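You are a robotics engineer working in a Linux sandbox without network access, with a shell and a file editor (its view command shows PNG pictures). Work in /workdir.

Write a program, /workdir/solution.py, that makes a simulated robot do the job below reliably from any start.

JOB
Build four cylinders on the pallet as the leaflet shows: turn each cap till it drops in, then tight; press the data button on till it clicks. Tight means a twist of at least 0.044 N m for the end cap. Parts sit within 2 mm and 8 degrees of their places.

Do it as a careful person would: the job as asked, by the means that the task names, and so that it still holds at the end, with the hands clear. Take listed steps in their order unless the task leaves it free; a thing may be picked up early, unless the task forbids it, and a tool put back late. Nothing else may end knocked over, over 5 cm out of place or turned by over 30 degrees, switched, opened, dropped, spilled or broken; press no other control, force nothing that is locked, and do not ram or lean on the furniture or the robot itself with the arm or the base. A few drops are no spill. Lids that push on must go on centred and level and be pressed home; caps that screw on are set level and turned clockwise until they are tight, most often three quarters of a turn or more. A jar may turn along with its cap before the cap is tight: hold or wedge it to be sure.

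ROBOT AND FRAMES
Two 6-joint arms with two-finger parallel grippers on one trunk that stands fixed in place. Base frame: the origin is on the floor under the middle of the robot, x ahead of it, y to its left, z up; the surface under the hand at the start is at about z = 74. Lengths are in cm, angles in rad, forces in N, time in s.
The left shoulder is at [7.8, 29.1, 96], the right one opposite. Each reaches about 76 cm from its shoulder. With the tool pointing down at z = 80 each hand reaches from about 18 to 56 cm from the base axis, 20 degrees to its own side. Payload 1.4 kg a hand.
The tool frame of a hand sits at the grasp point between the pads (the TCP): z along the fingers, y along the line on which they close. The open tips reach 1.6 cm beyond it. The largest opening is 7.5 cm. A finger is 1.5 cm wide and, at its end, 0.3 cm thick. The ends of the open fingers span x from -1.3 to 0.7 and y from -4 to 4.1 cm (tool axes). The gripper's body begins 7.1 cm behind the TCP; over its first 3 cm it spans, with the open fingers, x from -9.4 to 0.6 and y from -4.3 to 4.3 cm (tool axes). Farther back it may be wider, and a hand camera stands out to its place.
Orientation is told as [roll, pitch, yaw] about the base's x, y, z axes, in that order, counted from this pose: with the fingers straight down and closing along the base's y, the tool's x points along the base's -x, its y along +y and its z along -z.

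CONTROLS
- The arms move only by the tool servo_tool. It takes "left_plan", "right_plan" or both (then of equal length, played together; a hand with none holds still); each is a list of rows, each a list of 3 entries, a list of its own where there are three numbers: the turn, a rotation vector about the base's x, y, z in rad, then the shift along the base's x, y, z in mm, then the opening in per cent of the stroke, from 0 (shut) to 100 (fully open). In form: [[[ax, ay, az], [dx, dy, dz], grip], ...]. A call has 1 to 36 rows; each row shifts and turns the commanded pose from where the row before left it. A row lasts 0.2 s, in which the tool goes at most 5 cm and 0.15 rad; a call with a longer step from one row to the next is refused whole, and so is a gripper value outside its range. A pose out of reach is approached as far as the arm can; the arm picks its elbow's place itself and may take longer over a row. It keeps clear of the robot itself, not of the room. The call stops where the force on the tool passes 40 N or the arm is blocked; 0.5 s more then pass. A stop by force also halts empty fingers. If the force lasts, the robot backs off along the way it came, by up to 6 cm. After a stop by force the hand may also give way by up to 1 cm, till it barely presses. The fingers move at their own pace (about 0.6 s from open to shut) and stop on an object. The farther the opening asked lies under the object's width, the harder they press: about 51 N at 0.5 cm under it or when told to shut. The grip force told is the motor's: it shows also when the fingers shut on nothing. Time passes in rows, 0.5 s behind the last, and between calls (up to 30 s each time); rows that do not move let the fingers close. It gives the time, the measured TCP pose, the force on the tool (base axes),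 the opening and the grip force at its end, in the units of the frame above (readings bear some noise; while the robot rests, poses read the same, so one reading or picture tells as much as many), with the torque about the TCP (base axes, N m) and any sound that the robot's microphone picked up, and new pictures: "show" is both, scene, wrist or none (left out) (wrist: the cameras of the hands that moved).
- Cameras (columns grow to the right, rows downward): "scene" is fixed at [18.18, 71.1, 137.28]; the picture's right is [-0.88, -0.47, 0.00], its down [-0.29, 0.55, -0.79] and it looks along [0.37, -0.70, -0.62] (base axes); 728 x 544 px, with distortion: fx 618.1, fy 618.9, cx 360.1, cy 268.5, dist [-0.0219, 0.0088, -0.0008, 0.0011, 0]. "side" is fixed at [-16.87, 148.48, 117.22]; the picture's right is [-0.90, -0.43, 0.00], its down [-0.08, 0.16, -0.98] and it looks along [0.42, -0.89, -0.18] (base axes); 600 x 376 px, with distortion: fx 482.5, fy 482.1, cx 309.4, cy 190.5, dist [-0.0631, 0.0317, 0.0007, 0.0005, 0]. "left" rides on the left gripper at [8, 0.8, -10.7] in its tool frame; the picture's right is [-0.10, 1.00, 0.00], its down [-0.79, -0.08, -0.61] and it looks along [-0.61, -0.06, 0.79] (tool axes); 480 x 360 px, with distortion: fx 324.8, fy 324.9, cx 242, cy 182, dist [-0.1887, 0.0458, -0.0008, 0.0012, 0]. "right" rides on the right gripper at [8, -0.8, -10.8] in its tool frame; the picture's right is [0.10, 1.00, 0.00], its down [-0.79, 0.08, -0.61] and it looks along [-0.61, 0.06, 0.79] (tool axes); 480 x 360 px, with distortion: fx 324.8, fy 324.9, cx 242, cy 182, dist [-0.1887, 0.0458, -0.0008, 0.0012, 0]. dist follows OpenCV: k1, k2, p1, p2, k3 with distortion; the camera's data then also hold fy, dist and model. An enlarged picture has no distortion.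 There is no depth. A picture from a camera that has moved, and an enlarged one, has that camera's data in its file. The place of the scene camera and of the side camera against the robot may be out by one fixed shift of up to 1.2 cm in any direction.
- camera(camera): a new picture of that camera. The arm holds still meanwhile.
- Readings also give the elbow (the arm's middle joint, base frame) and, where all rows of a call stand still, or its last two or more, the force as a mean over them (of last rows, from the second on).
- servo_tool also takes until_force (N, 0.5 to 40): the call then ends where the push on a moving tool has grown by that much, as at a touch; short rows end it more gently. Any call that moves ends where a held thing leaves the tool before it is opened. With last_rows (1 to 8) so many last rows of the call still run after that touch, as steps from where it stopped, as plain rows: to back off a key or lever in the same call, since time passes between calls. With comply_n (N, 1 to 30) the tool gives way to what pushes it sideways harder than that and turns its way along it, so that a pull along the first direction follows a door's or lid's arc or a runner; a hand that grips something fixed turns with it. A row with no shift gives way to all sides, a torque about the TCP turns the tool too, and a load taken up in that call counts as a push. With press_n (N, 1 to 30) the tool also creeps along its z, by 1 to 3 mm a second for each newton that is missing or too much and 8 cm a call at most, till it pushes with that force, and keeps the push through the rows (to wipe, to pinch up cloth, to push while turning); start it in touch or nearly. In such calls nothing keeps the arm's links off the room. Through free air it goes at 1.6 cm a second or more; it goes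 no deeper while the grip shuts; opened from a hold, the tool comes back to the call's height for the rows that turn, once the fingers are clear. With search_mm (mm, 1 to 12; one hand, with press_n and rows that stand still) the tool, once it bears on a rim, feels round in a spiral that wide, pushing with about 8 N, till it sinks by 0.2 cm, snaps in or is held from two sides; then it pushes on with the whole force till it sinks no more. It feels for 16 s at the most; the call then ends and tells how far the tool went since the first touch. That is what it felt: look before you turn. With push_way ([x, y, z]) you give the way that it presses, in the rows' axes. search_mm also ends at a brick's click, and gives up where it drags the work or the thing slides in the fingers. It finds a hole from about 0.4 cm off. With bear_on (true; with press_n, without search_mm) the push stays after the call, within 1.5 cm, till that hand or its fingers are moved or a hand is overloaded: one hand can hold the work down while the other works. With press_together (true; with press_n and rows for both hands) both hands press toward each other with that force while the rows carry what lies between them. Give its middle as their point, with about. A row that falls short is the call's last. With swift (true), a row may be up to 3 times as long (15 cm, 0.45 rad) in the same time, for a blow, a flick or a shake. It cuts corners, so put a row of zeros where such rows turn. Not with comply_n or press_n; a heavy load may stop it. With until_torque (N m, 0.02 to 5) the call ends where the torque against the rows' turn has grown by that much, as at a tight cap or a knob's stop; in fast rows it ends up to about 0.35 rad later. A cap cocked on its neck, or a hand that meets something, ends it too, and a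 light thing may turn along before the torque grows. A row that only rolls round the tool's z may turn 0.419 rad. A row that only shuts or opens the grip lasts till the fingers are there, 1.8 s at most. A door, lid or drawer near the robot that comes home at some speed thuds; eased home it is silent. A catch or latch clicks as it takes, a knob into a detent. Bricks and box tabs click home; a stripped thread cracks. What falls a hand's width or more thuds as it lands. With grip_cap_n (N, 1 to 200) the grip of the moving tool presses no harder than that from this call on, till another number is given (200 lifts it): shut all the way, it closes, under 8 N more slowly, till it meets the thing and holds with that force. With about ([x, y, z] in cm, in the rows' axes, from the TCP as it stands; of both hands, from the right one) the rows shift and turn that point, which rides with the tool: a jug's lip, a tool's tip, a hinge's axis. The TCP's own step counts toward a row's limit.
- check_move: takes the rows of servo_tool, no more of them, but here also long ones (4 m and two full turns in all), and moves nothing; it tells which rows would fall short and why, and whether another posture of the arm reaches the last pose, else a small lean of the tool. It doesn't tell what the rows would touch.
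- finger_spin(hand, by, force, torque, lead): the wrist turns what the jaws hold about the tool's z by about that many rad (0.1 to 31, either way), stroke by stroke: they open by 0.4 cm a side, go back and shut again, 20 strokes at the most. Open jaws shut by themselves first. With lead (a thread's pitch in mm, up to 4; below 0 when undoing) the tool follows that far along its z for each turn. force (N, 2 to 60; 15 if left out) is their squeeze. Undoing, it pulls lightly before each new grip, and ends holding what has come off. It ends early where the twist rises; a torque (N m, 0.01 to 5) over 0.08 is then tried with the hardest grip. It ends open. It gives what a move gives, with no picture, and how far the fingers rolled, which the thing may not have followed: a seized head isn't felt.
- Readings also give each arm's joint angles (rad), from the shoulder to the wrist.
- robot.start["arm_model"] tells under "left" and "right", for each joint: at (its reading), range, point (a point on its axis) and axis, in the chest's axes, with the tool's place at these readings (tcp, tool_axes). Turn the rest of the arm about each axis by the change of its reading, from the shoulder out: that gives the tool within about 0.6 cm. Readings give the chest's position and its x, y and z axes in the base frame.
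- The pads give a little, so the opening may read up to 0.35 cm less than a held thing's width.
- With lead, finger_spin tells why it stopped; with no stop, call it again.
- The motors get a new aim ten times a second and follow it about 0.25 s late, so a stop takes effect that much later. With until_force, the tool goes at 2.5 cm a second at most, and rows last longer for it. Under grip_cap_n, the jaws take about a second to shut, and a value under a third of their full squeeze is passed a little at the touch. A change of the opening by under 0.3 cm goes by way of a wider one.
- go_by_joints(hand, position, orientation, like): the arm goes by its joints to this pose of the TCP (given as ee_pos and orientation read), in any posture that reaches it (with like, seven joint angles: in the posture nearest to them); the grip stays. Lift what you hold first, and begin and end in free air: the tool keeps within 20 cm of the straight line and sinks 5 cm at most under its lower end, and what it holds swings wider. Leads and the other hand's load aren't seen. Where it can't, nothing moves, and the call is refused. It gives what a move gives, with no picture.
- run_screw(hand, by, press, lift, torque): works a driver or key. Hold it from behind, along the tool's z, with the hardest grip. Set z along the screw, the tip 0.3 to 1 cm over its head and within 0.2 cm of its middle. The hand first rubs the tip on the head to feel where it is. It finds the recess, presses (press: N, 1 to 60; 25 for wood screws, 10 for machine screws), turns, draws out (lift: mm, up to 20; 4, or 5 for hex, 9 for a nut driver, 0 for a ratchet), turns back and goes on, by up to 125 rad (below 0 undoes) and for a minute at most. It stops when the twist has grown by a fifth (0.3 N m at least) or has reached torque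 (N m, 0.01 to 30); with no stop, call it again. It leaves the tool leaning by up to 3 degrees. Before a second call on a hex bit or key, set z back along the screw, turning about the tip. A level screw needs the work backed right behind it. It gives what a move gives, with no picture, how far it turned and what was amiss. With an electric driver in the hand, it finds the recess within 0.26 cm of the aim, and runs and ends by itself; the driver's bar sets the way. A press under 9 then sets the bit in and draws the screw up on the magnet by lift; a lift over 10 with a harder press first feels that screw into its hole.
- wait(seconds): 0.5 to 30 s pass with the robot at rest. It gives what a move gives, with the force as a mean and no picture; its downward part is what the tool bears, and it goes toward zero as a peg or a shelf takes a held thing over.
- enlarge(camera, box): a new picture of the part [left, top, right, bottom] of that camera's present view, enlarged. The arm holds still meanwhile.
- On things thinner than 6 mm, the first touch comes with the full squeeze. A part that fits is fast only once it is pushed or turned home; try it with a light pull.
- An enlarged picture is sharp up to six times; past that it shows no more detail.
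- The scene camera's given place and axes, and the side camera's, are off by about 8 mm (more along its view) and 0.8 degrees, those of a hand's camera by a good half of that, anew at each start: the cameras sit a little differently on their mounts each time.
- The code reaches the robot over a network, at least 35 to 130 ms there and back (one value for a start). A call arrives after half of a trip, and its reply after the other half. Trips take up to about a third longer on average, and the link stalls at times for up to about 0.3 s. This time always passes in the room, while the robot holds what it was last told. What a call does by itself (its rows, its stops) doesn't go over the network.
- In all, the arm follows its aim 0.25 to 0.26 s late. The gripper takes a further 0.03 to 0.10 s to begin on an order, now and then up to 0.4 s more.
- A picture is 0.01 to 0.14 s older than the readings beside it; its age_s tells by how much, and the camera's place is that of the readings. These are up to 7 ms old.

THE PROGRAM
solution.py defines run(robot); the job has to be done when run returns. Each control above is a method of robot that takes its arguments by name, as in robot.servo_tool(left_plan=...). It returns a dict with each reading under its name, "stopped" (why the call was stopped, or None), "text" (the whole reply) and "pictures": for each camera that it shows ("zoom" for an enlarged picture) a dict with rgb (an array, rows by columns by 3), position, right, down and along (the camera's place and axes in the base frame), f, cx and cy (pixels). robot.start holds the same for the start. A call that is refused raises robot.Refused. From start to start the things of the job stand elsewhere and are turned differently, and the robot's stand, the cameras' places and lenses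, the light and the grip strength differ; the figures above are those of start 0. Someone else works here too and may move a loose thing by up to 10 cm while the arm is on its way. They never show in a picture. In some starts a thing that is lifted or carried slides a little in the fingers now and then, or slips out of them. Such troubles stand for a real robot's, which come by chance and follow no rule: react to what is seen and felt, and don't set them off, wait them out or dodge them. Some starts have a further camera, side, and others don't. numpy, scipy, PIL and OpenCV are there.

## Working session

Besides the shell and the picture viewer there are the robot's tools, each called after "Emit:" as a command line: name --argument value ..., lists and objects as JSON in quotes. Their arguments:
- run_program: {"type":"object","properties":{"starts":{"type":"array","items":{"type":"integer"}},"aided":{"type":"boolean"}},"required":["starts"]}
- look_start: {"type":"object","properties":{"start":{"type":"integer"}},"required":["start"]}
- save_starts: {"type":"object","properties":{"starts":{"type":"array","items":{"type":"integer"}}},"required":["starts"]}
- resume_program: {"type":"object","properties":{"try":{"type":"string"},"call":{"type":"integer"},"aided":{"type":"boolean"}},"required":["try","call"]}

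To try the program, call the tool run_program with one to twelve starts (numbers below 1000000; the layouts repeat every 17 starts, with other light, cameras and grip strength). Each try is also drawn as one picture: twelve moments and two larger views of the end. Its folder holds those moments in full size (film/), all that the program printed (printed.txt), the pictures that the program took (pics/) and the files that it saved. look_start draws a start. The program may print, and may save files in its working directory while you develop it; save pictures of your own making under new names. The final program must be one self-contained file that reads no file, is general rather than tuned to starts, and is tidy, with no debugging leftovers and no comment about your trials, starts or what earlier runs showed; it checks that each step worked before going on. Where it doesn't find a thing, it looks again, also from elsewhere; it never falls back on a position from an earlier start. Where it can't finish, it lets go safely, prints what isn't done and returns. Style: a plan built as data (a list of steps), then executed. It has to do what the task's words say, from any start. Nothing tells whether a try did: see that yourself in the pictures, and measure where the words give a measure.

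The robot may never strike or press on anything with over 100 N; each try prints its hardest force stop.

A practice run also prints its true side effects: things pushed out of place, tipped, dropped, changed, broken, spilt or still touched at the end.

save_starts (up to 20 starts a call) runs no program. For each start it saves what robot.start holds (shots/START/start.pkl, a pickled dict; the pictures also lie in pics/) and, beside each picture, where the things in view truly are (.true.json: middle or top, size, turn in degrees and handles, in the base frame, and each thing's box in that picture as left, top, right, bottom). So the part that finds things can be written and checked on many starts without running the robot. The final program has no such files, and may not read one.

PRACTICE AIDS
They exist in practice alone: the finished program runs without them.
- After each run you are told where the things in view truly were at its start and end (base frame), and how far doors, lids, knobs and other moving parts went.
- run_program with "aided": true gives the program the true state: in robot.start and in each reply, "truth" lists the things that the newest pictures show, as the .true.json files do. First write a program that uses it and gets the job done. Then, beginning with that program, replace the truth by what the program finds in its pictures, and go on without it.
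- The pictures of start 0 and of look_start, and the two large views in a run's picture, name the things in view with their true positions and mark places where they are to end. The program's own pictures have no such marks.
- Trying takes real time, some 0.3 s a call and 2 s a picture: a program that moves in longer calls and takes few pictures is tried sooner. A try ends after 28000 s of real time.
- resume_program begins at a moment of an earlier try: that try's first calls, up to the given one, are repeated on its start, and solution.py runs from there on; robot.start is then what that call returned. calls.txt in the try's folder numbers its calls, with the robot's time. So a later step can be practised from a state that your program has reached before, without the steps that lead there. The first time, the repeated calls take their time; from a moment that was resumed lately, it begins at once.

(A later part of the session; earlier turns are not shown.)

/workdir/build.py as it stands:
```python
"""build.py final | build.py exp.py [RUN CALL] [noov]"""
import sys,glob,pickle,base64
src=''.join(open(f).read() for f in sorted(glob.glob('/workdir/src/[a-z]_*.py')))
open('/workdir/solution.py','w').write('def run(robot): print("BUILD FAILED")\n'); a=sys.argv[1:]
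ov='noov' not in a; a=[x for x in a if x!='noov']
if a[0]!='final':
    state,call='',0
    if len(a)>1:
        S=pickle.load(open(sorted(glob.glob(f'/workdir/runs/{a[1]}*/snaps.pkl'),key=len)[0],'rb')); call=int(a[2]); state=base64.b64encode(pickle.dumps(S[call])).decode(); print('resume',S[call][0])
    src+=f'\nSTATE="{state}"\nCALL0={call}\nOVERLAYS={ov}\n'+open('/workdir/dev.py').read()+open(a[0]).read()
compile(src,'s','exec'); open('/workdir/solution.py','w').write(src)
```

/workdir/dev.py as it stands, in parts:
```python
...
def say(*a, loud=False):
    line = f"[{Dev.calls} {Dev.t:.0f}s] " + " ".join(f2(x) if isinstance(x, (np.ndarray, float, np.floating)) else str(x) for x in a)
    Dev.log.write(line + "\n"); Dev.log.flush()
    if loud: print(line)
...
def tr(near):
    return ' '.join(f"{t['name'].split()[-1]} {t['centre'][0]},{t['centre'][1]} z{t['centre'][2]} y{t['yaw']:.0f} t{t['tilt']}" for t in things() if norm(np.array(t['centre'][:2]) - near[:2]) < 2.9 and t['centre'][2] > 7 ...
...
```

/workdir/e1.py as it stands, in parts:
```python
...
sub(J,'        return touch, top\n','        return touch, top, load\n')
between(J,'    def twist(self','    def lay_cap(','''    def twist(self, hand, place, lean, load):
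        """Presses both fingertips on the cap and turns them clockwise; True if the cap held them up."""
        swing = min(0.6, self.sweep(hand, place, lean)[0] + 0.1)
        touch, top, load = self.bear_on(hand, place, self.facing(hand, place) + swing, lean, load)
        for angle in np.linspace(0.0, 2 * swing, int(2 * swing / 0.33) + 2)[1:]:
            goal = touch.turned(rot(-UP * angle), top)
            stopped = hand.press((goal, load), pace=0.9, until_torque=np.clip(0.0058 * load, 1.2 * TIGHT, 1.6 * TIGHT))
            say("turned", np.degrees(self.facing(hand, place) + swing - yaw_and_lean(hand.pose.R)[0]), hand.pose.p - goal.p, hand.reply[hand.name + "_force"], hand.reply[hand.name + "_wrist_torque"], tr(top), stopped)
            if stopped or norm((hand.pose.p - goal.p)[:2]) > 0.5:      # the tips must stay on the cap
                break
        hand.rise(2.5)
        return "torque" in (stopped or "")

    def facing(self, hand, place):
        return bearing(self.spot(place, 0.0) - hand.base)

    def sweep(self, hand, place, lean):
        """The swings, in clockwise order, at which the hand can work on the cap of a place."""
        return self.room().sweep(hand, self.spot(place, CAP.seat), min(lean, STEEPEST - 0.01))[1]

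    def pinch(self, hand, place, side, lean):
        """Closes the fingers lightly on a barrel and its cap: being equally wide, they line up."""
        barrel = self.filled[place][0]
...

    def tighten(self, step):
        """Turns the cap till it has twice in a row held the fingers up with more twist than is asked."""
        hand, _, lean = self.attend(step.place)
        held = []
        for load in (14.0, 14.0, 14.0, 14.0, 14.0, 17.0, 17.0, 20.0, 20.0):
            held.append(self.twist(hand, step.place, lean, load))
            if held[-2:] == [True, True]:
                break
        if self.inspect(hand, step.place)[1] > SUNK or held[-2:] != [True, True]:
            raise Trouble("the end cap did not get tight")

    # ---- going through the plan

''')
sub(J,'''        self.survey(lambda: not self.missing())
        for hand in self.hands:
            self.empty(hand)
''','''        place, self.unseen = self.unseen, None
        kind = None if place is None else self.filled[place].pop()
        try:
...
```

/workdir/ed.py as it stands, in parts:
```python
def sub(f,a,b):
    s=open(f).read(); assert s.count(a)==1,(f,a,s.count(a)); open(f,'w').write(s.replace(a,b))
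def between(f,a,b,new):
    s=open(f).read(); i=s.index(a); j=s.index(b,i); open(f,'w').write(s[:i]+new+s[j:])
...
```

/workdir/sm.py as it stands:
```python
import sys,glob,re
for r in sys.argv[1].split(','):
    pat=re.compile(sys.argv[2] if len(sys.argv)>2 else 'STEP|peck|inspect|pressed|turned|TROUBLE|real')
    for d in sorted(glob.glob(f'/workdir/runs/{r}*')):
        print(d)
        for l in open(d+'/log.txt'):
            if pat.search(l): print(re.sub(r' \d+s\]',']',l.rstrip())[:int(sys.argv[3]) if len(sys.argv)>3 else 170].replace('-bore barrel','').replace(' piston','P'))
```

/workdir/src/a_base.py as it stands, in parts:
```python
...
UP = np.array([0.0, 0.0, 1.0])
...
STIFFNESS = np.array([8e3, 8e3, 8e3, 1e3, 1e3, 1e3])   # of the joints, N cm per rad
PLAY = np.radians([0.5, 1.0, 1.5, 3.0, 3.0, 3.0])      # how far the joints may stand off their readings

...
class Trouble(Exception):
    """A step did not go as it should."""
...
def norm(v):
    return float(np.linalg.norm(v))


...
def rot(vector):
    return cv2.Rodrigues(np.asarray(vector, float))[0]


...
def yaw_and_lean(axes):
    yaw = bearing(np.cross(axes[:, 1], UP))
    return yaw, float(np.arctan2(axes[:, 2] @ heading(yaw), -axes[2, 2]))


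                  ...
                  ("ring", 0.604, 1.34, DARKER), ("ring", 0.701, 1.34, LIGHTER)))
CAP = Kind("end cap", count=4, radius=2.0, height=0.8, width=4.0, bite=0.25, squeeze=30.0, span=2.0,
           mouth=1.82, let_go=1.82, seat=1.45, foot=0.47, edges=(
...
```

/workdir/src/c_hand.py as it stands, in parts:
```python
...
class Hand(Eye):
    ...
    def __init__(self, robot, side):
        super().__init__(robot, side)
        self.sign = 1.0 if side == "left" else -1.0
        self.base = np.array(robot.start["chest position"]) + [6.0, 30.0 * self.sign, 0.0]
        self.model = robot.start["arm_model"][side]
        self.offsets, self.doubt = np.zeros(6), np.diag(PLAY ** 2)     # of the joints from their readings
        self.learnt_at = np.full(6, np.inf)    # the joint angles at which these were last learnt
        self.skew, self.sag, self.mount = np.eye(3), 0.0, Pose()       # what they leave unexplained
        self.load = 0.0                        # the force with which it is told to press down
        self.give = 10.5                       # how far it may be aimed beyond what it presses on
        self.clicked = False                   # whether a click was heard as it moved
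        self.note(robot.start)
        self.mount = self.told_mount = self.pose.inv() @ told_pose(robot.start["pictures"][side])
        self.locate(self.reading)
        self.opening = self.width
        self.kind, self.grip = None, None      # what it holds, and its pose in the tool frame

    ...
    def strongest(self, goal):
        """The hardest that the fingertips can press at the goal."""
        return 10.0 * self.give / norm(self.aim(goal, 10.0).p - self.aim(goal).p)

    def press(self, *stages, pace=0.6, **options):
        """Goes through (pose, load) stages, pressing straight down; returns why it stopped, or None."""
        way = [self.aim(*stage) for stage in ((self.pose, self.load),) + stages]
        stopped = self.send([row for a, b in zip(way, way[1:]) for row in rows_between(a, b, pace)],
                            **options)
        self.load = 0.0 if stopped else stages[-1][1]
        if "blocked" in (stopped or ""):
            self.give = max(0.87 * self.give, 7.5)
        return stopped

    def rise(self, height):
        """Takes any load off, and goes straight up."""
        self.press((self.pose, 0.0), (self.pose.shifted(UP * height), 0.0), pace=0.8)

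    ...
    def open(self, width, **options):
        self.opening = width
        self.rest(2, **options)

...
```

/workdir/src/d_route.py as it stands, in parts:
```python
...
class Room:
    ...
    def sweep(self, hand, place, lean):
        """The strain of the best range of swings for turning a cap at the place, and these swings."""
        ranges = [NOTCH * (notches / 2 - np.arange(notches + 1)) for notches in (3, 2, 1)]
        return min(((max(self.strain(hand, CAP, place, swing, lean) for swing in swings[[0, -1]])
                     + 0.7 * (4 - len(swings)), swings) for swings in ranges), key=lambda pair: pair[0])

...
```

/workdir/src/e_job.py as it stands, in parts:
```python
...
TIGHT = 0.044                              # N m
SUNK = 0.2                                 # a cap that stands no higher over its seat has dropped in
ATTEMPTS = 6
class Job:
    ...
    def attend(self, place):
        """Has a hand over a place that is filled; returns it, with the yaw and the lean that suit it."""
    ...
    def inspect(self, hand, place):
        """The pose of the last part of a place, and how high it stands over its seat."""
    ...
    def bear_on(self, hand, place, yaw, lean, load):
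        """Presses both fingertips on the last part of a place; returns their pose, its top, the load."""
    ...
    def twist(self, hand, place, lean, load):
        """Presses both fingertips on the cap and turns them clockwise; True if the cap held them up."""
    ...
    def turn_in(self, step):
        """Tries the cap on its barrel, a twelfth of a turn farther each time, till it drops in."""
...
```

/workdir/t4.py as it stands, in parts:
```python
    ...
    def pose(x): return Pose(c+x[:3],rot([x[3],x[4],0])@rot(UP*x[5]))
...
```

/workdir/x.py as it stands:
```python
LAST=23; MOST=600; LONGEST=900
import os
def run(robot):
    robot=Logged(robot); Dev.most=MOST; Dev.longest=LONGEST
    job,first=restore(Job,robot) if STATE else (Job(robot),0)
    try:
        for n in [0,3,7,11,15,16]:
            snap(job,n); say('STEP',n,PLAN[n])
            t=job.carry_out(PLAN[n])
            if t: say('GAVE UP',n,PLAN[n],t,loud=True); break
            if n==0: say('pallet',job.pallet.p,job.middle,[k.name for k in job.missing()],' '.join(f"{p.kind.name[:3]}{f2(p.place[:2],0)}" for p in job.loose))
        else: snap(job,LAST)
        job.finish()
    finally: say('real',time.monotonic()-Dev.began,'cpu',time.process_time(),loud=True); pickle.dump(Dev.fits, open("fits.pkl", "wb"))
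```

```bash
cd /workdir && python3 sm.py 042_start36 'pressed|turned|TROUBLE|STEP' 260 | tail -32; cat an18.py; cat dev.py
```

```text
[513] pressed 8.61 [0.13,-0.29,-0.24] [-3.0, -0.4, 8.8] stops so far: 15
[514] turned 16.64 [0.08,-0.27,-0.28] [-3.9, -1.2, 9.6] [0.0, -0.18, 0.06] barrel 60.8,-3.4 z78.7 y110 t0 cap 60.8,-3.4 z80.0 y-136 t0 None
[515] turned 34.31 [0.06,0.35,-0.19] [2.7, 0.7, 7.3] [0.0, -0.12, 0.07] barrel 60.7,-3.4 z78.7 y109 t0 cap 60.7,-3.4 z80.0 y-137 t0 None
[516] turned 51.51 [-0.36,-0.1,-0.15] [-5.7, -4.1, 8.0] [0.02, -0.17, 0.11] barrel 60.7,-3.4 z78.7 y109 t0 cap 60.7,-3.4 z80.0 y-137 t0 None
[517] turned 68.51 [-0.14,-0.2,-0.1] [-7.6, -3.7, 9.1] [0.07, -0.11, 0.0] barrel 60.7,-3.4 z78.7 y109 t0 cap 60.7,-3.4 z80.0 y-137 t0 None
[524] pressed 8.62 [0.3,-0.05,-0.2] [0.8, 0.0, 9.4] stops so far: 15
[525] turned 16.91 [0.22,-0.07,-0.14] [8.9, 1.8, 7.8] [0.03, -0.05, 0.05] barrel 60.8,-3.4 z78.7 y109 t0 cap 60.8,-3.4 z80.0 y-137 t0 None
[526] turned 34.15 [0.06,0.16,-0.16] [3.3, 1.1, 7.5] [-0.05, -0.12, 0.04] barrel 60.7,-3.5 z78.7 y109 t0 cap 60.7,-3.5 z80.0 y-137 t0 None
[527] turned 51.95 [-0.4,-0.37,-0.14] [-6.1, -4.3, 9.4] [0.02, -0.16, 0.13] barrel 60.7,-3.5 z78.7 y109 t0 cap 60.7,-3.5 z80.0 y-138 t0 None
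[534] pressed 8.64 [0.28,-0.07,-0.24] [3.3, 1.1, 8.8] stops so far: 15
[535] turned 16.72 [0.14,-0.1,-0.25] [0.8, 0.9, 8.3] [0.04, -0.11, 0.03] barrel 60.7,-3.5 z78.7 y108 t0 cap 60.7,-3.5 z80.0 y-138 t0 None
[536] turned 34.46 [0.82,0.47,0.48] [0.9, 1.2, -0.7] [0.06, -0.09, -0.02] barrel 60.7,-3.5 z78.7 y108 t0 cap 60.7,-3.5 z80.0 y-138 t0 stopped in row 5 (right hand): the arm was blocked (hand on something outside); the commanded pose is now the measured one
[543] pressed 8.65 [0.15,-0.14,-0.26] [-0.8, 0.0, 9.9] stops so far: 16
[544] turned 16.92 [0.14,-0.22,-0.17] [5.9, 1.5, 8.9] [0.0, -0.07, 0.06] barrel 60.7,-3.5 z78.7 y107 t0 cap 60.7,-3.5 z80.0 y-139 t0 None
[545] turned 33.98 [0.07,0.28,-0.15] [6.6, 2.7, 7.3] [-0.09, -0.13, -0.01] barrel 60.7,-3.5 z78.7 y107 t0 cap 60.7,-3.5 z80.0 y-139 t0 None
[546] turned 51.95 [-0.34,-0.15,-0.07] [2.6, 1.2, 8.5] [-0.03, -0.05, 0.08] barrel 60.7,-3.5 z78.7 y107 t0 cap 60.7,-3.5 z80.0 y-139 t0 None
[547] turned 68.68 [-0.05,-0.11,-0.09] [-5.8, -4.7, 8.4] [0.09, -0.1, 0.01] barrel 60.7,-3.5 z78.7 y107 t0 cap 60.7,-3.5 z80.0 y-139 t0 None
[554] pressed 8.64 [0.12,-0.18,-0.27] [-2.7, -0.4, 8.9] stops so far: 16
[555] turned 16.93 [0.21,-0.05,-0.26] [3.0, 0.7, 9.1] [0.02, -0.04, 0.03] barrel 60.7,-3.5 z78.7 y107 t0 cap 60.7,-3.5 z80.0 y-140 t0 None
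[556] turned 33.98 [0.74,0.5,0.52] [0.9, 1.6, -0.1] [0.06, -0.08, -0.01] barrel 60.7,-3.5 z78.7 y106 t0 cap 60.7,-3.5 z80.0 y-140 t0 stopped in row 5 (right hand): the arm was blocked (hand on something outside); the commanded pose is now the measured one
[563] pressed 8.66 [0.16,-0.12,-0.26] [1.2, 0.2, 10.4] stops so far: 17
[564] turned 16.85 [0.18,-0.08,-0.3] [-0.6, -0.4, 8.9] [0.03, -0.13, 0.03] barrel 60.7,-3.5 z78.7 y105 t0 cap 60.7,-3.5 z80.0 y-141 t0 None
[565] turned 34.23 [0.57,0.34,0.38] [0.1, 0.3, -0.2] [0.08, -0.1, -0.01] barrel 60.7,-3.5 z78.7 y105 t0 cap 60.7,-3.5 z80.0 y-141 t0 stopped in row 5 (right hand): the arm was blocked (hand on something outside); the commanded pose is now the measured one
[572] pressed 8.65 [0.11,-0.04,-0.23] [0.3, 0.1, 9.4] stops so far: 18
[573] turned 16.73 [0.39,0.04,-0.2] [7.1, 1.4, 7.9] [0.07, -0.09, 0.05] barrel 60.7,-3.5 z78.7 y105 t0 cap 60.7,-3.5 z80.0 y-141 t0 None
[574] turned 34.13 [0.77,0.34,0.48] [1.5, -0.4, -0.7] [0.05, -0.06, 0.01] barrel 60.7,-3.5 z78.7 y105 t0 cap 60.7,-3.5 z80.0 y-141 t0 stopped in row 5 (right hand): the arm was blocked (hand on something outside); the commanded pose is now the measured one
[581] pressed 8.65 [0.14,-0.17,-0.29] [-4.4, -0.9, 9.0] stops so far: 19
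[582] turned 16.9 [0.21,-0.1,-0.2] [5.3, 2.0, 8.5] [-0.07, -0.11, 0.03] barrel 60.7,-3.5 z78.7 y104 t0 cap 60.7,-3.5 z80.0 y-142 t0 None
[583] turned 34.24 [-0.07,0.08,-0.26] [-2.6, -0.9, 8.0] [0.04, -0.19, 0.13] barrel 60.6,-3.5 z78.7 y104 t0 cap 60.6,-3.5 z80.0 y-142 t0 None
[584] turned 51.46 [-0.33,-0.13,-0.07] [5.2, 2.2, 8.4] [-0.05, -0.05, 0.09] barrel 60.6,-3.5 z78.7 y103 t0 cap 60.6,-3.5 z80.0 y-143 t0 None
[585] turned 68.51 [-0.13,-0.04,-0.11] [-3.2, -1.9, 7.3] [-0.02, -0.12, 0.04] barrel 60.6,-3.5 z78.7 y103 t0 cap 60.6,-3.5 z80.0 y-143 t0 None
[588] TROUBLE the end cap did not get tight
import re,glob,sys
for d in sorted(sum([glob.glob(f'runs/{r}*') for r in sys.argv[1:]],[])):
    out='';
    for l in open(d+'/log.txt'):
        if 'STEP' in l:
            if out.count('|'): print(d[5:],out[:330])
            out=l.split('STEP')[1][:3]
        m=re.search(r'pressed (\S+)',l)
        if m: out+=f' |{float(m[1]):.0f}N'
        m=re.search(r'(turned|inspect).*barrel \S+ z\S+ y(\S+) t\S+ cap \S+ z(\S+) y(\S+) t\S+ ?(.*)',l)
        if m and (m[1]=='turned' or '|' not in out):
            s=f" {(int(m[4])-int(m[2])+60)%120-60}"+(f"/b{m[2]}"+('T' if 'torque' in m[5] else 'B' if 'blocked' in m[5] else '') if m[1]=='turned' else '')
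            if not out.endswith(s) or m[1]=='turned': out+=s
    if out.count('|'): print(d[5:],out[:330])


# ======================================================================= DEVELOPMENT ONLY
import pickle, base64, time, sys
class Watchdog(BaseException): pass
class Dev:
    most = 300; longest = 1500; began = time.monotonic()
    calls = CALL0; t = 0.0; log = open("log.txt", "w"); snaps = {}; fits = []; robot = None; truth = None; places = []
def f2(v, n=2): return str(np.round(np.asarray(v, float), n).tolist()).replace(" ", "")
def say(*a, loud=False):
    line = f"[{Dev.calls} {Dev.t:.0f}s] " + " ".join(f2(x) if isinstance(x, (np.ndarray, float, np.floating)) else str(x) for x in a)
    Dev.log.write(line + "\n"); Dev.log.flush()
    if loud: print(line)
class Logged:
    def __init__(s, robot): s.r = robot; s.start = robot.start; s.Refused = robot.Refused; Dev.truth = robot.start.get("truth")
    def __getattr__(s, name):
        def call(**kw):
            if Dev.calls - CALL0 > Dev.most or time.monotonic() - Dev.began > Dev.longest: raise Watchdog("WATCHDOG")
            r = getattr(s.r, name)(**kw); Dev.calls += 1; Dev.t = r.get("t", Dev.t); Dev.truth = r.get("truth", Dev.truth)
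            for h in ("left", "right"):
                if h + "_plan" in kw or kw.get("hand") == h:
                    p = kw.get(h + "_plan", [[[0] * 3] * 3]); extra = [l for l in r["text"].split("\n") if not l.startswith(("t:", "left_", "right_", "chest", "left j", "right j", "truth"))]
                    say("   ", h[0], len(p), "d", np.sum([x[1] for x in p], 0) / 10, "w", np.sum([x[0] for x in p], 0), "->", f2(r[h + "_ee_pos"]), "F", f2(r.get(h + "_mean force", r[h + "_force"]), 1), "T", f2(r[h + "_wrist_torque"]),
                        "g", r[h + "_grip_width"], r[h + "_grasp_force"], {k: v for k, v in kw.items() if "plan" not in k} or "", " | ".join(extra)[:400])
            for t in things():
                c = np.array(t["centre"]); key = t["name"]
                if any(k in key for k in ("barrel", "piston", "spring", "cap", "data", "pallet")) and (c[2] < 75.45 or "pallet" in key or t.get("tilt", 0) > 25):
                    if not any(k == key and norm(c - p) < 1.0 for k, p in Dev.places): Dev.places.append((key, c)); say("PLACE", key, c, t.get("tilt"))
            if name == "enlarge": r["pictures"]["zoom"]["call"] = Dev.calls
            return r
        return call
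_shot_init = Shot.__init__
def _si(s, picture, camera): _shot_init(s, picture, camera); s.call = picture.get("call", 0)
Shot.__init__ = _si
def overlay(shot, name, *items, k=2):
    im = cv2.resize(shot.rgb, None, fx=k, fy=k).astype(np.uint8)[:, :, ::-1].copy()
    for outline, pose, solids, image in items:
        pts, px, n, c = visible_part(shot, outline, pose, solids)
        if len(px):
            d = nearest_edges(shot.rgb if image is None else image, px, n, c, 2.5)
            for a, e in zip(px, d): cv2.circle(im, tuple(int(q) for q in (a * k + (k - 1) / 2).round()), k, (255, 255, 0) if abs(e) < 1.1 else (255, 0, 255), -1)
    cv2.imwrite(f"o{shot.call:03d}_{name}.jpg", im)
_fit_part, _fit_pallet = fit_part, fit_pallet
def fit_part(shot, kind, guess, spread, radius, solids=()):
    m = _fit_part(shot, kind, guess, spread, radius, solids)
    say("  fit", shot.call, kind.name, m.pose.p, "moved", m.pose.p - guess.p, "tilt", f2(np.degrees(m.pose.axis[:2]), 1), "q", m.quality, m.samples)
    Dev.fits.append(dict(call=shot.call, kind=kind.name, cam=(shot.camera.p, shot.camera.R), pose=(m.pose.p, m.pose.R), guess=(guess.p, guess.R), spread=spread, radius=radius, solids=list(solids), q=m.quality))
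    if OVERLAYS: overlay(shot, kind.name.replace(" ", "_"), (kind.outline(m.pose.inv() @ shot.camera.p), m.pose, kind.solids(m.pose) + list(solids), None))
    return m
def fit_pallet(shots, filled, guess, spread, reach, solids=()):
    m = _fit_pallet(shots, filled, guess, spread, reach, solids); shot = shots[0]
    say("  fit", shot.call, "pallet", m.pose.p, "moved", m.pose.p - guess.p, "yaw", np.degrees(bearing(m.pose.R[:, 0])), "tilt", f2(np.degrees(m.pose.axis[:2]), 1), "q", m.quality, m.samples)
    Dev.fits.append(dict(call=shot.call, kind="pallet", cam=(shot.camera.p, shot.camera.R), pose=(m.pose.p, m.pose.R), guess=(guess.p, guess.R), spread=spread, radius=reach, solids=list(solids), q=m.quality, filled=[[k.name for k in f] for f in filled]))
    if OVERLAYS: overlay(shot, "pallet", (pallet_outline(filled, m.pose.inv() @ shot.camera.p), m.pose, pallet_solids(m.pose, filled) + list(solids), None))
    return m
def _pack(o):
    if isinstance(o, Kind): return ("K", o.name)
    if isinstance(o, Hand): return int(o.name == "right")
    if isinstance(o, Pose): return ("P", o.p, o.R)
    if isinstance(o, list): return [_pack(x) for x in o]
    if isinstance(o, tuple): return ("T", [_pack(x) for x in o])
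    if isinstance(o, dict): return {k: _pack(v) for k, v in o.items() if k not in ("robot", "reply", "hands", "scene") and not callable(v)}
    if o.__class__.__name__ == "Loose": return ("L", _pack(dict(o.__dict__)))
    return o
def _unpack(o):
    if isinstance(o, tuple):
        if o[0] == "K": return next(k for k in KINDS if k.name == o[1])
        if o[0] == "P": return Pose(o[1], o[2])
        if o[0] == "L": return Loose(**_unpack(o[1]))
        return tuple(_unpack(x) for x in o[1])
    if isinstance(o, list): return [_unpack(x) for x in o]
    if isinstance(o, dict): return {k: _unpack(v) for k, v in o.items()}
    return o
def snap(job, label=""):
    Dev.snaps[Dev.calls] = (label, _pack(dict(job.__dict__)), [_pack(dict(h.__dict__)) for h in job.hands], _pack(dict(job.scene.__dict__))); say("SNAP", label)
    pickle.dump(Dev.snaps, open("snaps.pkl", "wb")); pickle.dump(Dev.fits, open("fits.pkl", "wb"))
def restore(cls, robot):
    label, j, hs, sc = pickle.loads(base64.b64decode(STATE))
    job = cls.__new__(cls); job.__dict__.update(_unpack(j)); job.hands = []
    for d in hs:
        h = Hand.__new__(Hand); h.__dict__.update(_unpack(d)); h.robot = robot; job.hands.append(h)
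    job.scene = Eye.__new__(Eye); job.scene.__dict__.update(_unpack(sc)); job.scene.robot = robot
    job.busy = None if job.busy is None else job.hands[job.busy]
    r = robot.r.wait(seconds=0.5); Dev.calls += 1
    for h in job.hands: h.note(r)
    return job, label
def things():
    T = Dev.truth or []; return T['things'] if isinstance(T, dict) else T
def tr(near):
    return ' '.join(f"{t['name'].split()[-1]} {t['centre'][0]},{t['centre'][1]} z{t['centre'][2]} y{t['yaw']:.0f} t{t['tilt']}" for t in things() if norm(np.array(t['centre'][:2]) - near[:2]) < 2.9 and t['centre'][2] > 77 and ('cap' in t['name'] or 'barrel' in t['name']))
def extra(h): return ' | '.join(l for l in h.reply['text'].split('\n') if not l.startswith(("t:", "left_", "right_", "chest", "left j", "right j", "truth")))[:250]
_level = Hand.level
def _lv(h, seen, z):
    r = _level(h, seen, z); q = h.reply[h.name + "_joint angles"]
    say("  level", h.name[0], "q", f2(q, 3), "offs", f2(np.degrees(h.offsets), 1), "skew", f2(np.degrees(rotvec(h.skew)), 2), "sag", h.sag, "P" if z == PLATE else "T"); return r
Hand.level = _lv
```

```bash
cd /workdir && python3 sm.py 040_start17 'pressed|turned|TROUBLE' 230 | tail -32; python3 an18.py 040_start17 042_start36 | tail -30
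```

```text
[1150] pressed 14.0 [0.43,0.0,0.5] [-0.7, 1.1, -1.4] stops so far: 32 | stopped in row 25 (left hand): the arm was blocked (hand on something outside); the commanded pose is now the measured one
[1151] turned 16.2 [0.45,-0.28,0.6] [-1.5, 1.3, 0.2] [-0.01, -0.07, 0.01] barrel 61.0,3.4 z78.7 y91 t0 cap 61.0,3.4 z80.0 y-148 t0 stopped in row 16 (left hand): the arm was blocked (hand on something outside); the commanded pose 
[1158] pressed 14.0 [0.34,-0.04,0.54] [-1.0, 0.9, 0.0] stops so far: 34 | stopped in row 25 (left hand): the arm was blocked (hand on something outside); the commanded pose is now the measured one
[1159] turned 16.38 [0.47,-0.35,0.62] [-0.9, 0.6, 0.6] [-0.04, -0.12, 0.06] barrel 61.0,3.4 z78.7 y89 t0 cap 61.0,3.4 z80.0 y-150 t0 stopped in row 16 (left hand): the arm was blocked (hand on something outside); the commanded pos
[1166] pressed 14.0 [0.38,-0.04,0.4] [-1.1, 0.7, 0.5] stops so far: 36 | stopped in row 26 (left hand): the arm was blocked (hand on something outside); the commanded pose is now the measured one
[1167] turned 16.36 [0.51,-0.22,0.59] [-2.1, 1.8, -1.0] [-0.03, -0.09, 0.06] barrel 61.0,3.4 z78.7 y85 t0 cap 61.0,3.4 z80.0 y-154 t0 stopped in row 16 (left hand): the arm was blocked (hand on something outside); the commanded po
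[1174] pressed 14.0 [0.46,-0.05,0.59] [-0.9, 0.6, -0.9] stops so far: 38 | stopped in row 26 (left hand): the arm was blocked (hand on something outside); the commanded pose is now the measured one
[1175] turned 16.74 [0.32,-0.35,0.67] [-0.3, 0.0, -0.7] [-0.06, -0.09, 0.0] barrel 61.0,3.4 z78.7 y83 t0 cap 61.0,3.4 z80.0 y-156 t0 stopped in row 16 (left hand): the arm was blocked (hand on something outside); the commanded pos
[1182] pressed 17.0 [0.34,-0.06,0.53] [0.2, -0.9, 0.9] stops so far: 40 | stopped in row 29 (left hand): the arm was blocked (hand on something outside); the commanded pose is now the measured one
[1183] turned 16.85 [0.04,-0.26,0.48] [-0.5, 0.5, -1.7] [-0.02, -0.06, 0.0] barrel 61.0,3.4 z78.7 y78 t0 cap 61.0,3.4 z80.0 y-161 t0 stopped in row 19 (left hand): the arm was blocked (hand on something outside); the commanded pos
[1190] pressed 17.0 [0.44,0.1,0.51] [0.4, -0.1, 0.1] stops so far: 42 | stopped in row 29 (left hand): the arm was blocked (hand on something outside); the commanded pose is now the measured one
[1191] turned 16.83 [0.12,-0.16,0.41] [-0.8, 0.7, -0.2] [-0.01, -0.04, 0.0] barrel 61.0,3.3 z78.7 y71 t0 cap 61.0,3.3 z80.0 y-168 t0 stopped in row 19 (left hand): the arm was blocked (hand on something outside); the commanded pos
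[1198] pressed 20.0 [-0.19,0.95,-0.13] [-1.5, 1.3, 0.7] stops so far: 44 | stopped in row 33 (left hand): the arm was blocked (hand on something outside); the commanded pose is now the measured one
[1199] turned 14.58 [0.01,0.91,-0.24] [-4.6, 3.2, 0.9] [-0.06, -0.12, 0.0] barrel 61.0,3.3 z78.7 y71 t0 cap 61.0,3.3 z80.0 y-168 t0 stopped in row 21 (left hand): the arm was blocked (hand on something outside); the commanded pose
[1202] TROUBLE the end cap is not seen on its place
[1218] pressed 14.0 [0.4,0.05,0.49] [-0.5, 1.0, 0.6] stops so far: 46 | stopped in row 25 (left hand): the arm was blocked (hand on something outside); the commanded pose is now the measured one
[1219] turned 16.08 [0.44,-0.14,0.62] [-1.5, 1.0, -0.1] [-0.03, -0.09, 0.01] barrel 61.0,3.3 z78.7 y70 t0 cap 61.0,3.3 z80.0 y-169 t0 stopped in row 16 (left hand): the arm was blocked (hand on something outside); the commanded po
[1226] pressed 14.0 [-0.53,0.22,-0.61] [-5.2, 4.0, 14.6] stops so far: 47
[1227] turned 15.81 [0.79,-0.04,0.78] [-0.6, 1.1, -0.4] [-0.03, -0.11, 0.04] barrel 60.9,3.4 z78.7 y70 t0 cap 60.9,3.4 z80.0 y-169 t0 stopped in row 4 (left hand): the arm was blocked (hand on something outside); the commanded pos
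[1234] pressed 14.0 [0.4,0.01,0.46] [-0.4, 0.7, -0.5] stops so far: 49 | stopped in row 26 (left hand): the arm was blocked (hand on something outside); the commanded pose is now the measured one
[1235] turned 16.43 [0.63,-0.14,0.69] [0.4, -1.4, -0.1] [-0.05, -0.04, -0.01] barrel 61.0,3.3 z78.7 y66 t0 cap 61.0,3.3 z80.0 y-173 t0 stopped in row 16 (left hand): the arm was blocked (hand on something outside); the commanded p
[1242] pressed 14.0 [0.35,0.03,0.48] [-0.6, 1.5, 0.5] stops so far: 51 | stopped in row 26 (left hand): the arm was blocked (hand on something outside); the commanded pose is now the measured one
[1243] turned 16.05 [0.26,-0.17,0.59] [-1.3, 0.9, 0.6] [-0.02, -0.1, 0.05] barrel 61.0,3.3 z78.7 y59 t0 cap 61.0,3.3 z80.0 y180 t0 stopped in row 16 (left hand): the arm was blocked (hand on something outside); the commanded pose 
[1250] pressed 17.0 [0.37,-0.3,0.54] [1.3, -0.5, -0.2] stops so far: 53 | stopped in row 29 (left hand): the arm was blocked (hand on something outside); the commanded pose is now the measured one
[1251] turned 16.74 [0.07,-0.46,0.45] [-1.5, 0.0, -1.4] [-0.04, -0.08, -0.01] barrel 61.0,3.4 z78.7 y51 t0 cap 61.0,3.4 z80.0 y172 t0 stopped in row 19 (left hand): the arm was blocked (hand on something outside); the commanded po
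[1258] pressed 17.0 [0.27,0.12,0.44] [-1.3, 0.2, 0.1] stops so far: 55 | stopped in row 30 (left hand): the arm was blocked (hand on something outside); the commanded pose is now the measured one
[1259] turned 16.38 [0.06,-0.03,0.29] [-1.8, 1.0, 0.6] [-0.09, -0.13, -0.02] barrel 61.0,3.3 z78.7 y43 t0 cap 61.0,3.3 z80.0 y164 t0 stopped in row 19 (left hand): the arm was blocked (hand on something outside); the commanded pos
[1266] pressed 20.0 [-0.33,0.33,0.12] [-0.9, 0.9, 0.9] stops so far: 57 | stopped in row 33 (left hand): the arm was blocked (hand on something outside); the commanded pose is now the measured one
[1267] turned 16.91 [-0.38,0.05,0.29] [-4.4, 2.8, -0.8] [-0.04, -0.09, 0.01] barrel 61.0,3.3 z78.7 y35 t0 cap 61.0,3.3 z80.0 y156 t0 stopped in row 21 (left hand): the arm was blocked (hand on something outside); the commanded pos
[1274] pressed 20.0 [-0.07,0.3,0.18] [-1.4, 0.6, 1.2] stops so far: 59 | stopped in row 33 (left hand): the arm was blocked (hand on something outside); the commanded pose is now the measured one
[1275] turned 16.36 [-0.17,0.11,0.38] [-3.2, 1.3, 1.0] [-0.03, -0.05, -0.01] barrel 61.0,3.3 z78.7 y30 t0 cap 61.0,3.3 z80.0 y152 t0 stopped in row 22 (left hand): the arm was blocked (hand on something outside); the commanded pos
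[1278] TROUBLE the end cap did not get tight
040_start17  2  |10N
040_start17  16 46 |14N 33/b170B |14N 18/b170B |14N 11/b166B |14N 2/b166B |17N 1/b161B |17N 1/b153B |20N 1/b147B |20N 1/b135B |14N 1/b128B |14N 1/b124B |14N 1/b120B |14N 1/b119B |17N 1/b114B |17N 1/b107B |20N 1/b101B |20N 1/b95B |14N 1/b91B |14N 1/b89B |14N 1/b85B |14N 1/b83B |17N 1/b78B |17N 1/b71B |20N 1/b71B |14N 1/b70B |14N 1/b70B |14N 
042_start36  16 39 |12N 32/b129B |10N 32/b129B |9N 27/b129 15/b128B |9N 14/b128 14/b128B |9N 14/b127 13/b127 10/b127 |9N 11/b126 11/b126B |9N 10/b126 10/b126 11/b125 11/b125 |9N 11/b125 11/b125 9/b124 9/b124 |9N 9/b124 9/b124B |9N 9/b123 8/b120B |9N 7/b120 8/b119B |9N 8/b119 8/b118B |9N 8/b118 8/b117B |9N 8/b117 7/b117B |9N 8/b116 8/b115B |
```

```bash
cd /workdir && cat > e6.py <<'EOF'
exec(open('ed.py').read())
sub(C,'''        self.give = 10.5                       # how far it may be aimed beyond what it presses on
''','')
sub(C,'''        return 10.0 * self.give / norm(''','''        return 10.0 * GIVE / norm(''')
sub(C,'''        if "blocked" in (stopped or ""):
            self.give = max(0.87 * self.give, 7.5)
''','')
sub(A,'''PLAY = np''','''GIVE = 12.0                                # how far an arm may be aimed beyond what it presses on
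PLAY = np''')
sub(A,"squeeze=30.0, span=2.0,","squeeze=30.0, span=2.2,")
between(J,"    def twist(self","    def facing(self",'''    def twist(self, hand, place, lean, load):
        """Presses both fingertips on the cap and turns them clockwise.

        Returns how far they went round on the cap, and whether it held them up in the end.
        """
        swing = min(0.6, self.sweep(hand, place, lean)[0] + 0.1)
        touch, top, load = self.bear_on(hand, place, self.facing(hand, place) + swing, lean, load)
        turned, stopped = 0.0, None
        for angle in np.linspace(0.0, 2 * swing, int(2 * swing / 0.33) + 2)[1:]:
            goal = touch.turned(rot(-UP * angle), top)
            stopped = hand.press((goal, load), pace=0.9, until_torque=np.clip(0.0058 * load, 1.2 * TIGHT, 1.6 * TIGHT))
            say("turned", np.degrees(self.facing(hand, place) + swing - yaw_and_lean(hand.pose.R)[0]), hand.pose.p - goal.p, hand.reply[hand.name + "_force"], hand.reply[hand.name + "_wrist_torque"], tr(top), stopped)
            off = hand.pose.p - goal.p
            if "torque" in (stopped or "") or off[2] < -0.9:               # held up, or off the cap's edge
                break
            turned = angle
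            if norm(off[:2]) > (0.9 if stopped else 0.5):                  # the tips must stay on the cap
                break
        hand.rise(2.5)
        return turned, "torque" in (stopped or "")

''')
between(J,"    def tighten(self","    # ---- going through",'''    def tighten(self, step):
        """Turns the cap till it has twice in a row held the fingers up with more twist than is asked.

        A stretched arm feels that badly; there the fingertips go on till they must have slipped.
        """
        hand, _, lean = self.attend(step.place)
        turned, holds = 0.0, 0
        for load in (14.0,) * 8 + (17.0,) * 4:
            angle, held = self.twist(hand, step.place, lean, load)
            turned, holds = turned + angle, (holds + 1) * held
            if holds == 2 or turned > 5 * THREAD:
                break
        else:
            raise Trouble("the end cap did not get tight")
        if self.inspect(hand, step.place)[1] > SUNK:
            self.turn_in(step)
            raise Trouble("the end cap has come out of its barrel")

''')
sub(J,'''SUNK = 0.2 ''','''THREAD = 0.8                               # how far a cap turns from dropping in to its stop
SUNK = 0.2 ''')
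EOF
python3 e6.py; cat ed.py; grep -n "fit .* small piston\|fit .* spring" runs/042_start44/log.txt | head -40; grep PLACE runs/042_start44/log.txt | head -24
```

```text
def sub(f,a,b):
    s=open(f).read(); assert s.count(a)==1,(f,a,s.count(a)); open(f,'w').write(s.replace(a,b))
def between(f,a,b,new):
    s=open(f).read(); i=s.index(a); j=s.index(b,i); open(f,'w').write(s[:i]+new+s[j:])
A,B,C,D,J=['/workdir/src/'+x for x in ('a_base.py','b_vision.py','c_hand.py','d_route.py','e_job.py')]
43:[24 20s]   fit 24 small piston [34.73,21.84,73.57] moved [-0.14,0.11,-0.43] tilt [1.2,0.9] q 0.6 47
44:[24 20s]   fit 24 small piston [34.72,21.8,73.52] moved [-0.01,-0.04,-0.04] tilt [2.3,2.0] q 0.66 47
45:[24 20s]   fit 24 small piston [34.0,21.98,74.86] moved [-0.18,0.08,0.26] tilt [2.5,2.0] q 0.64 45
46:[24 20s]   fit 24 small piston [35.14,21.69,72.68] moved [-0.11,-0.02,0.23] tilt [3.3,3.4] q 0.71 48
47:[27 20s]   fit 27 small piston [38.98,-21.37,73.64] moved [0.23,-0.47,-0.36] tilt [0.7,-1.8] q 0.71 76
48:[27 20s]   fit 27 small piston [39.26,-21.86,73.31] moved [0.28,-0.49,-0.33] tilt [-1.1,-1.4] q 0.7 77
49:[27 20s]   fit 27 small piston [38.88,-21.03,73.88] moved [0.32,-0.56,-0.43] tilt [-0.9,-1.8] q 0.7 77
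50:[27 20s]   fit 27 small piston [39.56,-22.56,72.8] moved [0.16,-0.29,-0.16] tilt [0.0,-1.9] q 0.74 76
63:[35 20s]   fit 35 spring [19.34,1.55,74.59] moved [-0.14,0.66,0.59] tilt [-0.3,-0.1] q 0.9 83
64:[36 20s]   fit 36 spring [22.37,-2.49,74.63] moved [-0.1,0.69,0.63] tilt [-0.3,0.0] q 0.86 240
65:[37 20s]   fit 37 spring [30.65,-27.89,74.07] moved [-0.16,0.13,0.07] tilt [0.3,-1.1] q 0.11 240
66:[38 20s]   fit 38 spring [26.52,-27.21,74.0] moved [0.0,0.0,0.0] tilt [0.0,0.0] q 0.0 0
67:[40 20s]   fit 40 spring [62.25,-39.27,74.0] moved [0.0,0.0,0.0] tilt [0.0,0.0] q 0.0 186
91:[56 34s]   fit 56 spring [38.92,-19.69,74.74] moved [-0.64,-0.13,0.74] tilt [0.1,-0.1] q 0.82 240
92:[60 34s]   fit 60 spring [40.04,-26.87,74.17] moved [-0.09,-0.18,0.17] tilt [-2.3,1.1] q 0.15 240
93:[61 34s]   fit 61 spring [46.87,-26.38,73.69] moved [0.16,-0.2,-0.31] tilt [1.2,2.1] q 0.18 240
94:[62 34s]   fit 62 spring [51.39,-25.98,73.99] moved [-0.12,-0.19,-0.01] tilt [-0.1,1.3] q 0.15 240
95:[63 34s]   fit 63 spring [53.11,-25.77,74.03] moved [-0.06,-0.09,0.03] tilt [-0.5,-0.8] q 0.14 240
96:[64 34s]   fit 64 spring [57.12,-25.59,73.91] moved [-0.12,-0.26,-0.09] tilt [0.3,3.5] q 0.2 240
97:[65 34s]   fit 65 spring [62.47,-25.14,73.94] moved [0.02,-0.25,-0.06] tilt [0.4,2.4] q 0.2 240
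103:[68 34s]   fit 68 spring [30.09,22.32,74.43] moved [-0.2,-0.71,0.43] tilt [-0.4,-0.7] q 0.89 240
274:[152 124s]   fit 152 spring [34.46,21.95,74.15] moved [-0.24,-0.05,0.15] tilt [0.1,-0.9] q 0.9 240
277:[154 126s]   fit 154 spring [34.53,21.98,73.86] moved [0.09,0.16,-0.14] tilt [-0.0,0.1] q 0.88 240
283:[158 131s]   fit 158 spring [34.05,21.97,76.18] moved [0.03,-0.09,-0.09] tilt [0.3,-0.1] q 0.87 223
291:[162 135s]   fit 162 spring [42.37,4.45,82.58] moved [0.01,-0.01,-0.02] tilt [-0.8,-0.7] q 0.92 223
298:[165 138s]   fit 165 spring [42.25,5.23,80.27] moved [0.0,-0.0,0.01] tilt [-0.3,0.2] q 0.84 223
306:[168 140s]   fit 168 spring [42.35,4.91,80.53] moved [0.0,0.0,-0.0] tilt [0.1,0.2] q 0.87 223
314:[171 142s]   fit 171 spring [42.06,4.76,80.53] moved [-0.01,0.01,0.01] tilt [0.0,0.1] q 0.84 224
322:[174 144s]   fit 174 spring [42.12,4.78,80.42] moved [0.01,-0.01,-0.01] tilt [-0.0,0.2] q 0.84 224
330:[177 146s]   fit 177 spring [42.23,4.82,80.41] moved [-0.01,0.01,0.01] tilt [-0.0,0.3] q 0.87 223
338:[180 148s]   fit 180 spring [42.12,4.87,79.28] moved [-0.03,0.03,0.03] tilt [0.1,-0.4] q 0.88 160
347:[184 151s]   fit 184 spring [42.33,4.76,78.03] moved [0.04,-0.03,-0.12] tilt [3.0,-1.3] q 1.0 17
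348:[184 151s]   fit 184 spring [42.19,4.86,78.41] moved [-0.1,0.07,-0.44] tilt [-0.7,0.4] q 0.94 72
349:[184 151s]   fit 184 spring [42.21,4.86,78.99] moved [-0.08,0.07,-0.56] tilt [-1.6,0.1] q 0.38 141
350:[184 151s]   fit 184 spring [42.27,4.82,79.59] moved [-0.01,0.02,-0.66] tilt [-2.3,-1.7] q 0.25 231
[1 3s] PLACE workpiece pallet [38.5,-1.0,76.4] 0
[1 3s] PLACE wide-bore barrel [27.2,20.6,75.2] 0
[1 3s] PLACE large piston [26.9,3.5,75.1] 0
[1 3s] PLACE coil spring [33.3,21.9,74.8] 0
[1 3s] PLACE narrow-bore barrel [55.7,32.5,75.2] 0
[1 3s] PLACE small piston [27.4,27.2,75.1] 0
[1 3s] PLACE coil spring [38.9,-20.7,74.8] 0
[1 3s] PLACE wide-bore barrel [38.5,23.5,75.2] 0
[1 3s] PLACE large piston [59.6,24.6,75.1] 0
[1 3s] PLACE coil spring [22.0,-3.1,74.8] 0
[1 3s] PLACE narrow-bore barrel [46.0,20.1,75.2] 0
[1 3s] PLACE small piston [29.3,37.6,75.1] 0
[1 3s] PLACE coil spring [18.9,1.0,74.8] 0
[1 3s] PLACE end cap [43.4,-33.2,74.4] 0
[1 3s] PLACE end cap [51.7,-21.4,74.4] 0
[1 3s] PLACE end cap [49.9,2.9,74.4] 0
```

```bash
cd /workdir && cat offline.py; ls shots | head -40; cat y2.py; cat mk.sh; cat y1.py
```

```text
"""helpers to use src/ offline"""
import glob,json,pickle,os
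src=''.join(open(f).read() for f in sorted(glob.glob('/workdir/src/[a-z]_*.py')))
exec(compile(src,'src','exec'))
def pic(run,n):
    f=glob.glob(f'{run}/pics/{n:03d}_*.json')[0]; p=json.load(open(f)); p['rgb']=cv2.imread(f[:-4]+'png')[:,:,::-1]; return p
def campose(p):
    u,_,v=np.linalg.svd(np.array([p[a] for a in ('right','down','along')]).T); return Pose(p['position'],u@v)
def draw(shot,outline,pose,solids=(),image=None,k=2):
    im=cv2.resize(shot.rgb,None,fx=k,fy=k).astype(np.uint8)[:,:,::-1].copy()
    pts,px,n,c=visible_part(shot,outline,pose,solids)
    if len(px):
        d=nearest_edges(shot.rgb if image is None else image,px,n,c,2.5)
        for a,e in zip(px,d): cv2.circle(im,tuple(int(q) for q in (a*k+(k-1)/2).round()),k,(255,255,0) if abs(e)<1.1 else (255,0,255),-1)
    return im
def rundir(r): return sorted(glob.glob(f'/workdir/runs/{r}*'),key=len)[0]
@functools.lru_cache(None)
def picmap(r):
    d=rundir(r); calls=[int(l.split()[0]) for l in open(d+'/calls.txt') if l.split()[-1]=='enlarge']; pics=sorted(glob.glob(d+'/pics/*_zoom.json'),key=lambda f:int(os.path.basename(f).split('_')[0]))
    return dict(zip(calls[::-1],pics[::-1]))
def shot_of(r,F):
    f=picmap(r)[F['call']]; p=json.load(open(f)); p['rgb']=cv2.imread(f[:-4]+'png')[:,:,::-1]; return Shot(p,Pose(*F['cam']))
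def fits_of(r): return pickle.load(open(rundir(r)+'/fits.pkl','rb'))
KN={k.name:k for k in KINDS}
0
1
10
11
12
13
14
15
16
2
3
4
5
6
7
8
9
import os
def run(robot):
    robot=Logged(robot); Dev.most=MOST; Dev.longest=LONGEST
    job,first=restore(Job,robot) if STATE else (Job(robot),0)
    try:
        for n in [0,3,7,11,15,16]:
            snap(job,n); say('STEP',n,PLAN[n])
            t=job.carry_out(PLAN[n])
            if t: say('GAVE UP',n,PLAN[n],t,loud=True); break
            if n==0: say('pallet',job.pallet.p,job.middle,[k.name for k in job.missing()],' '.join(f"{p.kind.name[:3]}{f2(p.place[:2],0)}" for p in job.loose))
        else: snap(job,LAST)
        job.finish()
    finally: say('real',time.monotonic()-Dev.began,'cpu',time.process_time(),loud=True); pickle.dump(Dev.fits, open("fits.pkl", "wb"))
# mk.sh LAST MOST LONGEST [RUN CALL]
( echo "LAST=$1; MOST=$2; LONGEST=$3"; cat y1.py ) > x.py; shift 3; python3 build.py x.py "$@" noov
import os
def run(robot):
    robot=Logged(robot); Dev.most=MOST; Dev.longest=LONGEST
    job,first=restore(Job,robot) if STATE else (Job(robot),0)
    try:
        for n in range(first,LAST):
            snap(job,n); say('STEP',n,PLAN[n])
            t=job.carry_out(PLAN[n])
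            if t: say('GAVE UP',n,PLAN[n],t,loud=True); break
            if n==0: say('pallet',job.pallet.p,job.middle,[k.name for k in job.missing()],' '.join(f"{p.kind.name[:3]}{f2(p.place[:2],0)}" for p in job.loose))
        else: snap(job,LAST)
        job.finish()
    finally: say('real',time.monotonic()-Dev.began,'cpu',time.process_time(),loud=True); pickle.dump(Dev.fits, open("fits.pkl", "wb"))
```

```bash
cd /workdir && grep -n "GIVE\|THREAD\|self.give" src/*.py && cat > an19.py <<'EOF'
import re,glob,sys,numpy as np
names={'small piston':'small piston','spring':'coil spring','end cap':'end cap','large piston':'large piston','wide-bore barrel':'wide-bore barrel','narrow-bore barrel':'narrow-bore barrel','data button':'data'}
res={}
for d in sorted(sum([glob.glob(f'runs/{r}*') for r in sys.argv[1:]],[])):
    L=open(d+'/log.txt').read().split('\n')
    P=[(m[1],np.array(eval(m[2]))) for l in L for m in [re.search(r'PLACE (.*) (\[.*\])',l)] if m]
    best={}
    for l in L:
        if 'STEP' in l and 'STEP 0' not in l: break
        m=re.search(r'fit (\d+) (.*?) (\[.*?\]) moved .* q (\S+) (\d+)',l)
        if m and m[2] in names:
            p=np.array(eval(m[3])); q=float(m[4]); key=(m[1],m[2],int(p[0]//4),int(p[1]//4))
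            if q>=0.68 and int(m[5])>=18 and q>best.get(key,(0,))[0]: best[key]=(q,p,int(m[5]))
    for (c,k,_,_),(q,p,n) in best.items():
        dist,nm=min((np.linalg.norm((pp-p)[:2]),n_) for n_,pp in P)
        same=min([np.linalg.norm((pp-p)[:2]) for n_,pp in P if names[k] in n_]+[99])
        res.setdefault(k,[]).append((same<3.5,q,d[5:],c,nm,round(dist,1),round(same,1),n))
for k,v in res.items():
    t=[x[1] for x in v if x[0]]
    print(k,'true n',len(t),'q pct',np.percentile(t,[0,10,50]).round(2),'dist pct',np.percentile([x[6] for x in v if x[0]],[50,90,100]).round(1))
    for x in v:
        if not x[0]: print('    false',x[1:])
EOF
python3 an19.py 040 042
python3 - <<'EOF'
import json,glob,itertools,numpy as np
best={}
for s in range(17):
    T={}
    for f in glob.glob(f'/workdir/shots/{s}/**/*.true.json',recursive=True):
        j=json.load(open(f)); j=j['things'] if isinstance(j,dict) else j
        for t in j:
            if any(k in t['name'] for k in ("barrel","piston","spring","cap","data")): T[(t['name'],tuple(t['centre']))]=1
    for (a,p),(b,q) in itertools.combinations(T,2):
        k=tuple(sorted((a.split()[-1],b.split()[-1]))); d=np.linalg.norm(np.subtract(p,q)[:2]); best[k]=min(best.get(k,99),round(d,1))
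print(best)
EOF
```

```text
src/a_base.py:48:GIVE = 12.0                                # how far an arm may be aimed beyond what it presses on
src/c_hand.py:236:        return 10.0 * GIVE / norm(self.aim(goal, 10.0).p - self.aim(goal).p)
src/e_job.py:10:THREAD = 0.8                               # how far a cap turns from dropping in to its stop
src/e_job.py:506:            if holds == 2 or turned > 5 * THREAD:
{('barrel', 'piston'): np.float64(5.0), ('barrel', 'spring'): np.float64(5.3), ('barrel', 'barrel'): np.float64(6.5), ('barrel', 'cap'): np.float64(7.1), ('piston', 'spring'): np.float64(4.1), ('piston', 'piston'): np.float64(5.0), ('cap', 'piston'): np.float64(5.4), ('spring', 'spring'): np.float64(3.7), ('cap', 'spring'): np.float64(5.2), ('cap', 'cap'): np.float64(7.5)}Traceback (most recent call last):
  File "/workdir/an19.py", line 15, in <module>
    dist,nm=min((np.linalg.norm((pp-p)[:2]),n_) for n_,pp in P)
            ~~~^^^^^^^^^^^^^^^^^^^^^^^^^^^^^^^^^^^^^^^^^^^^^^^^
ValueError: min() iterable argument is empty
```

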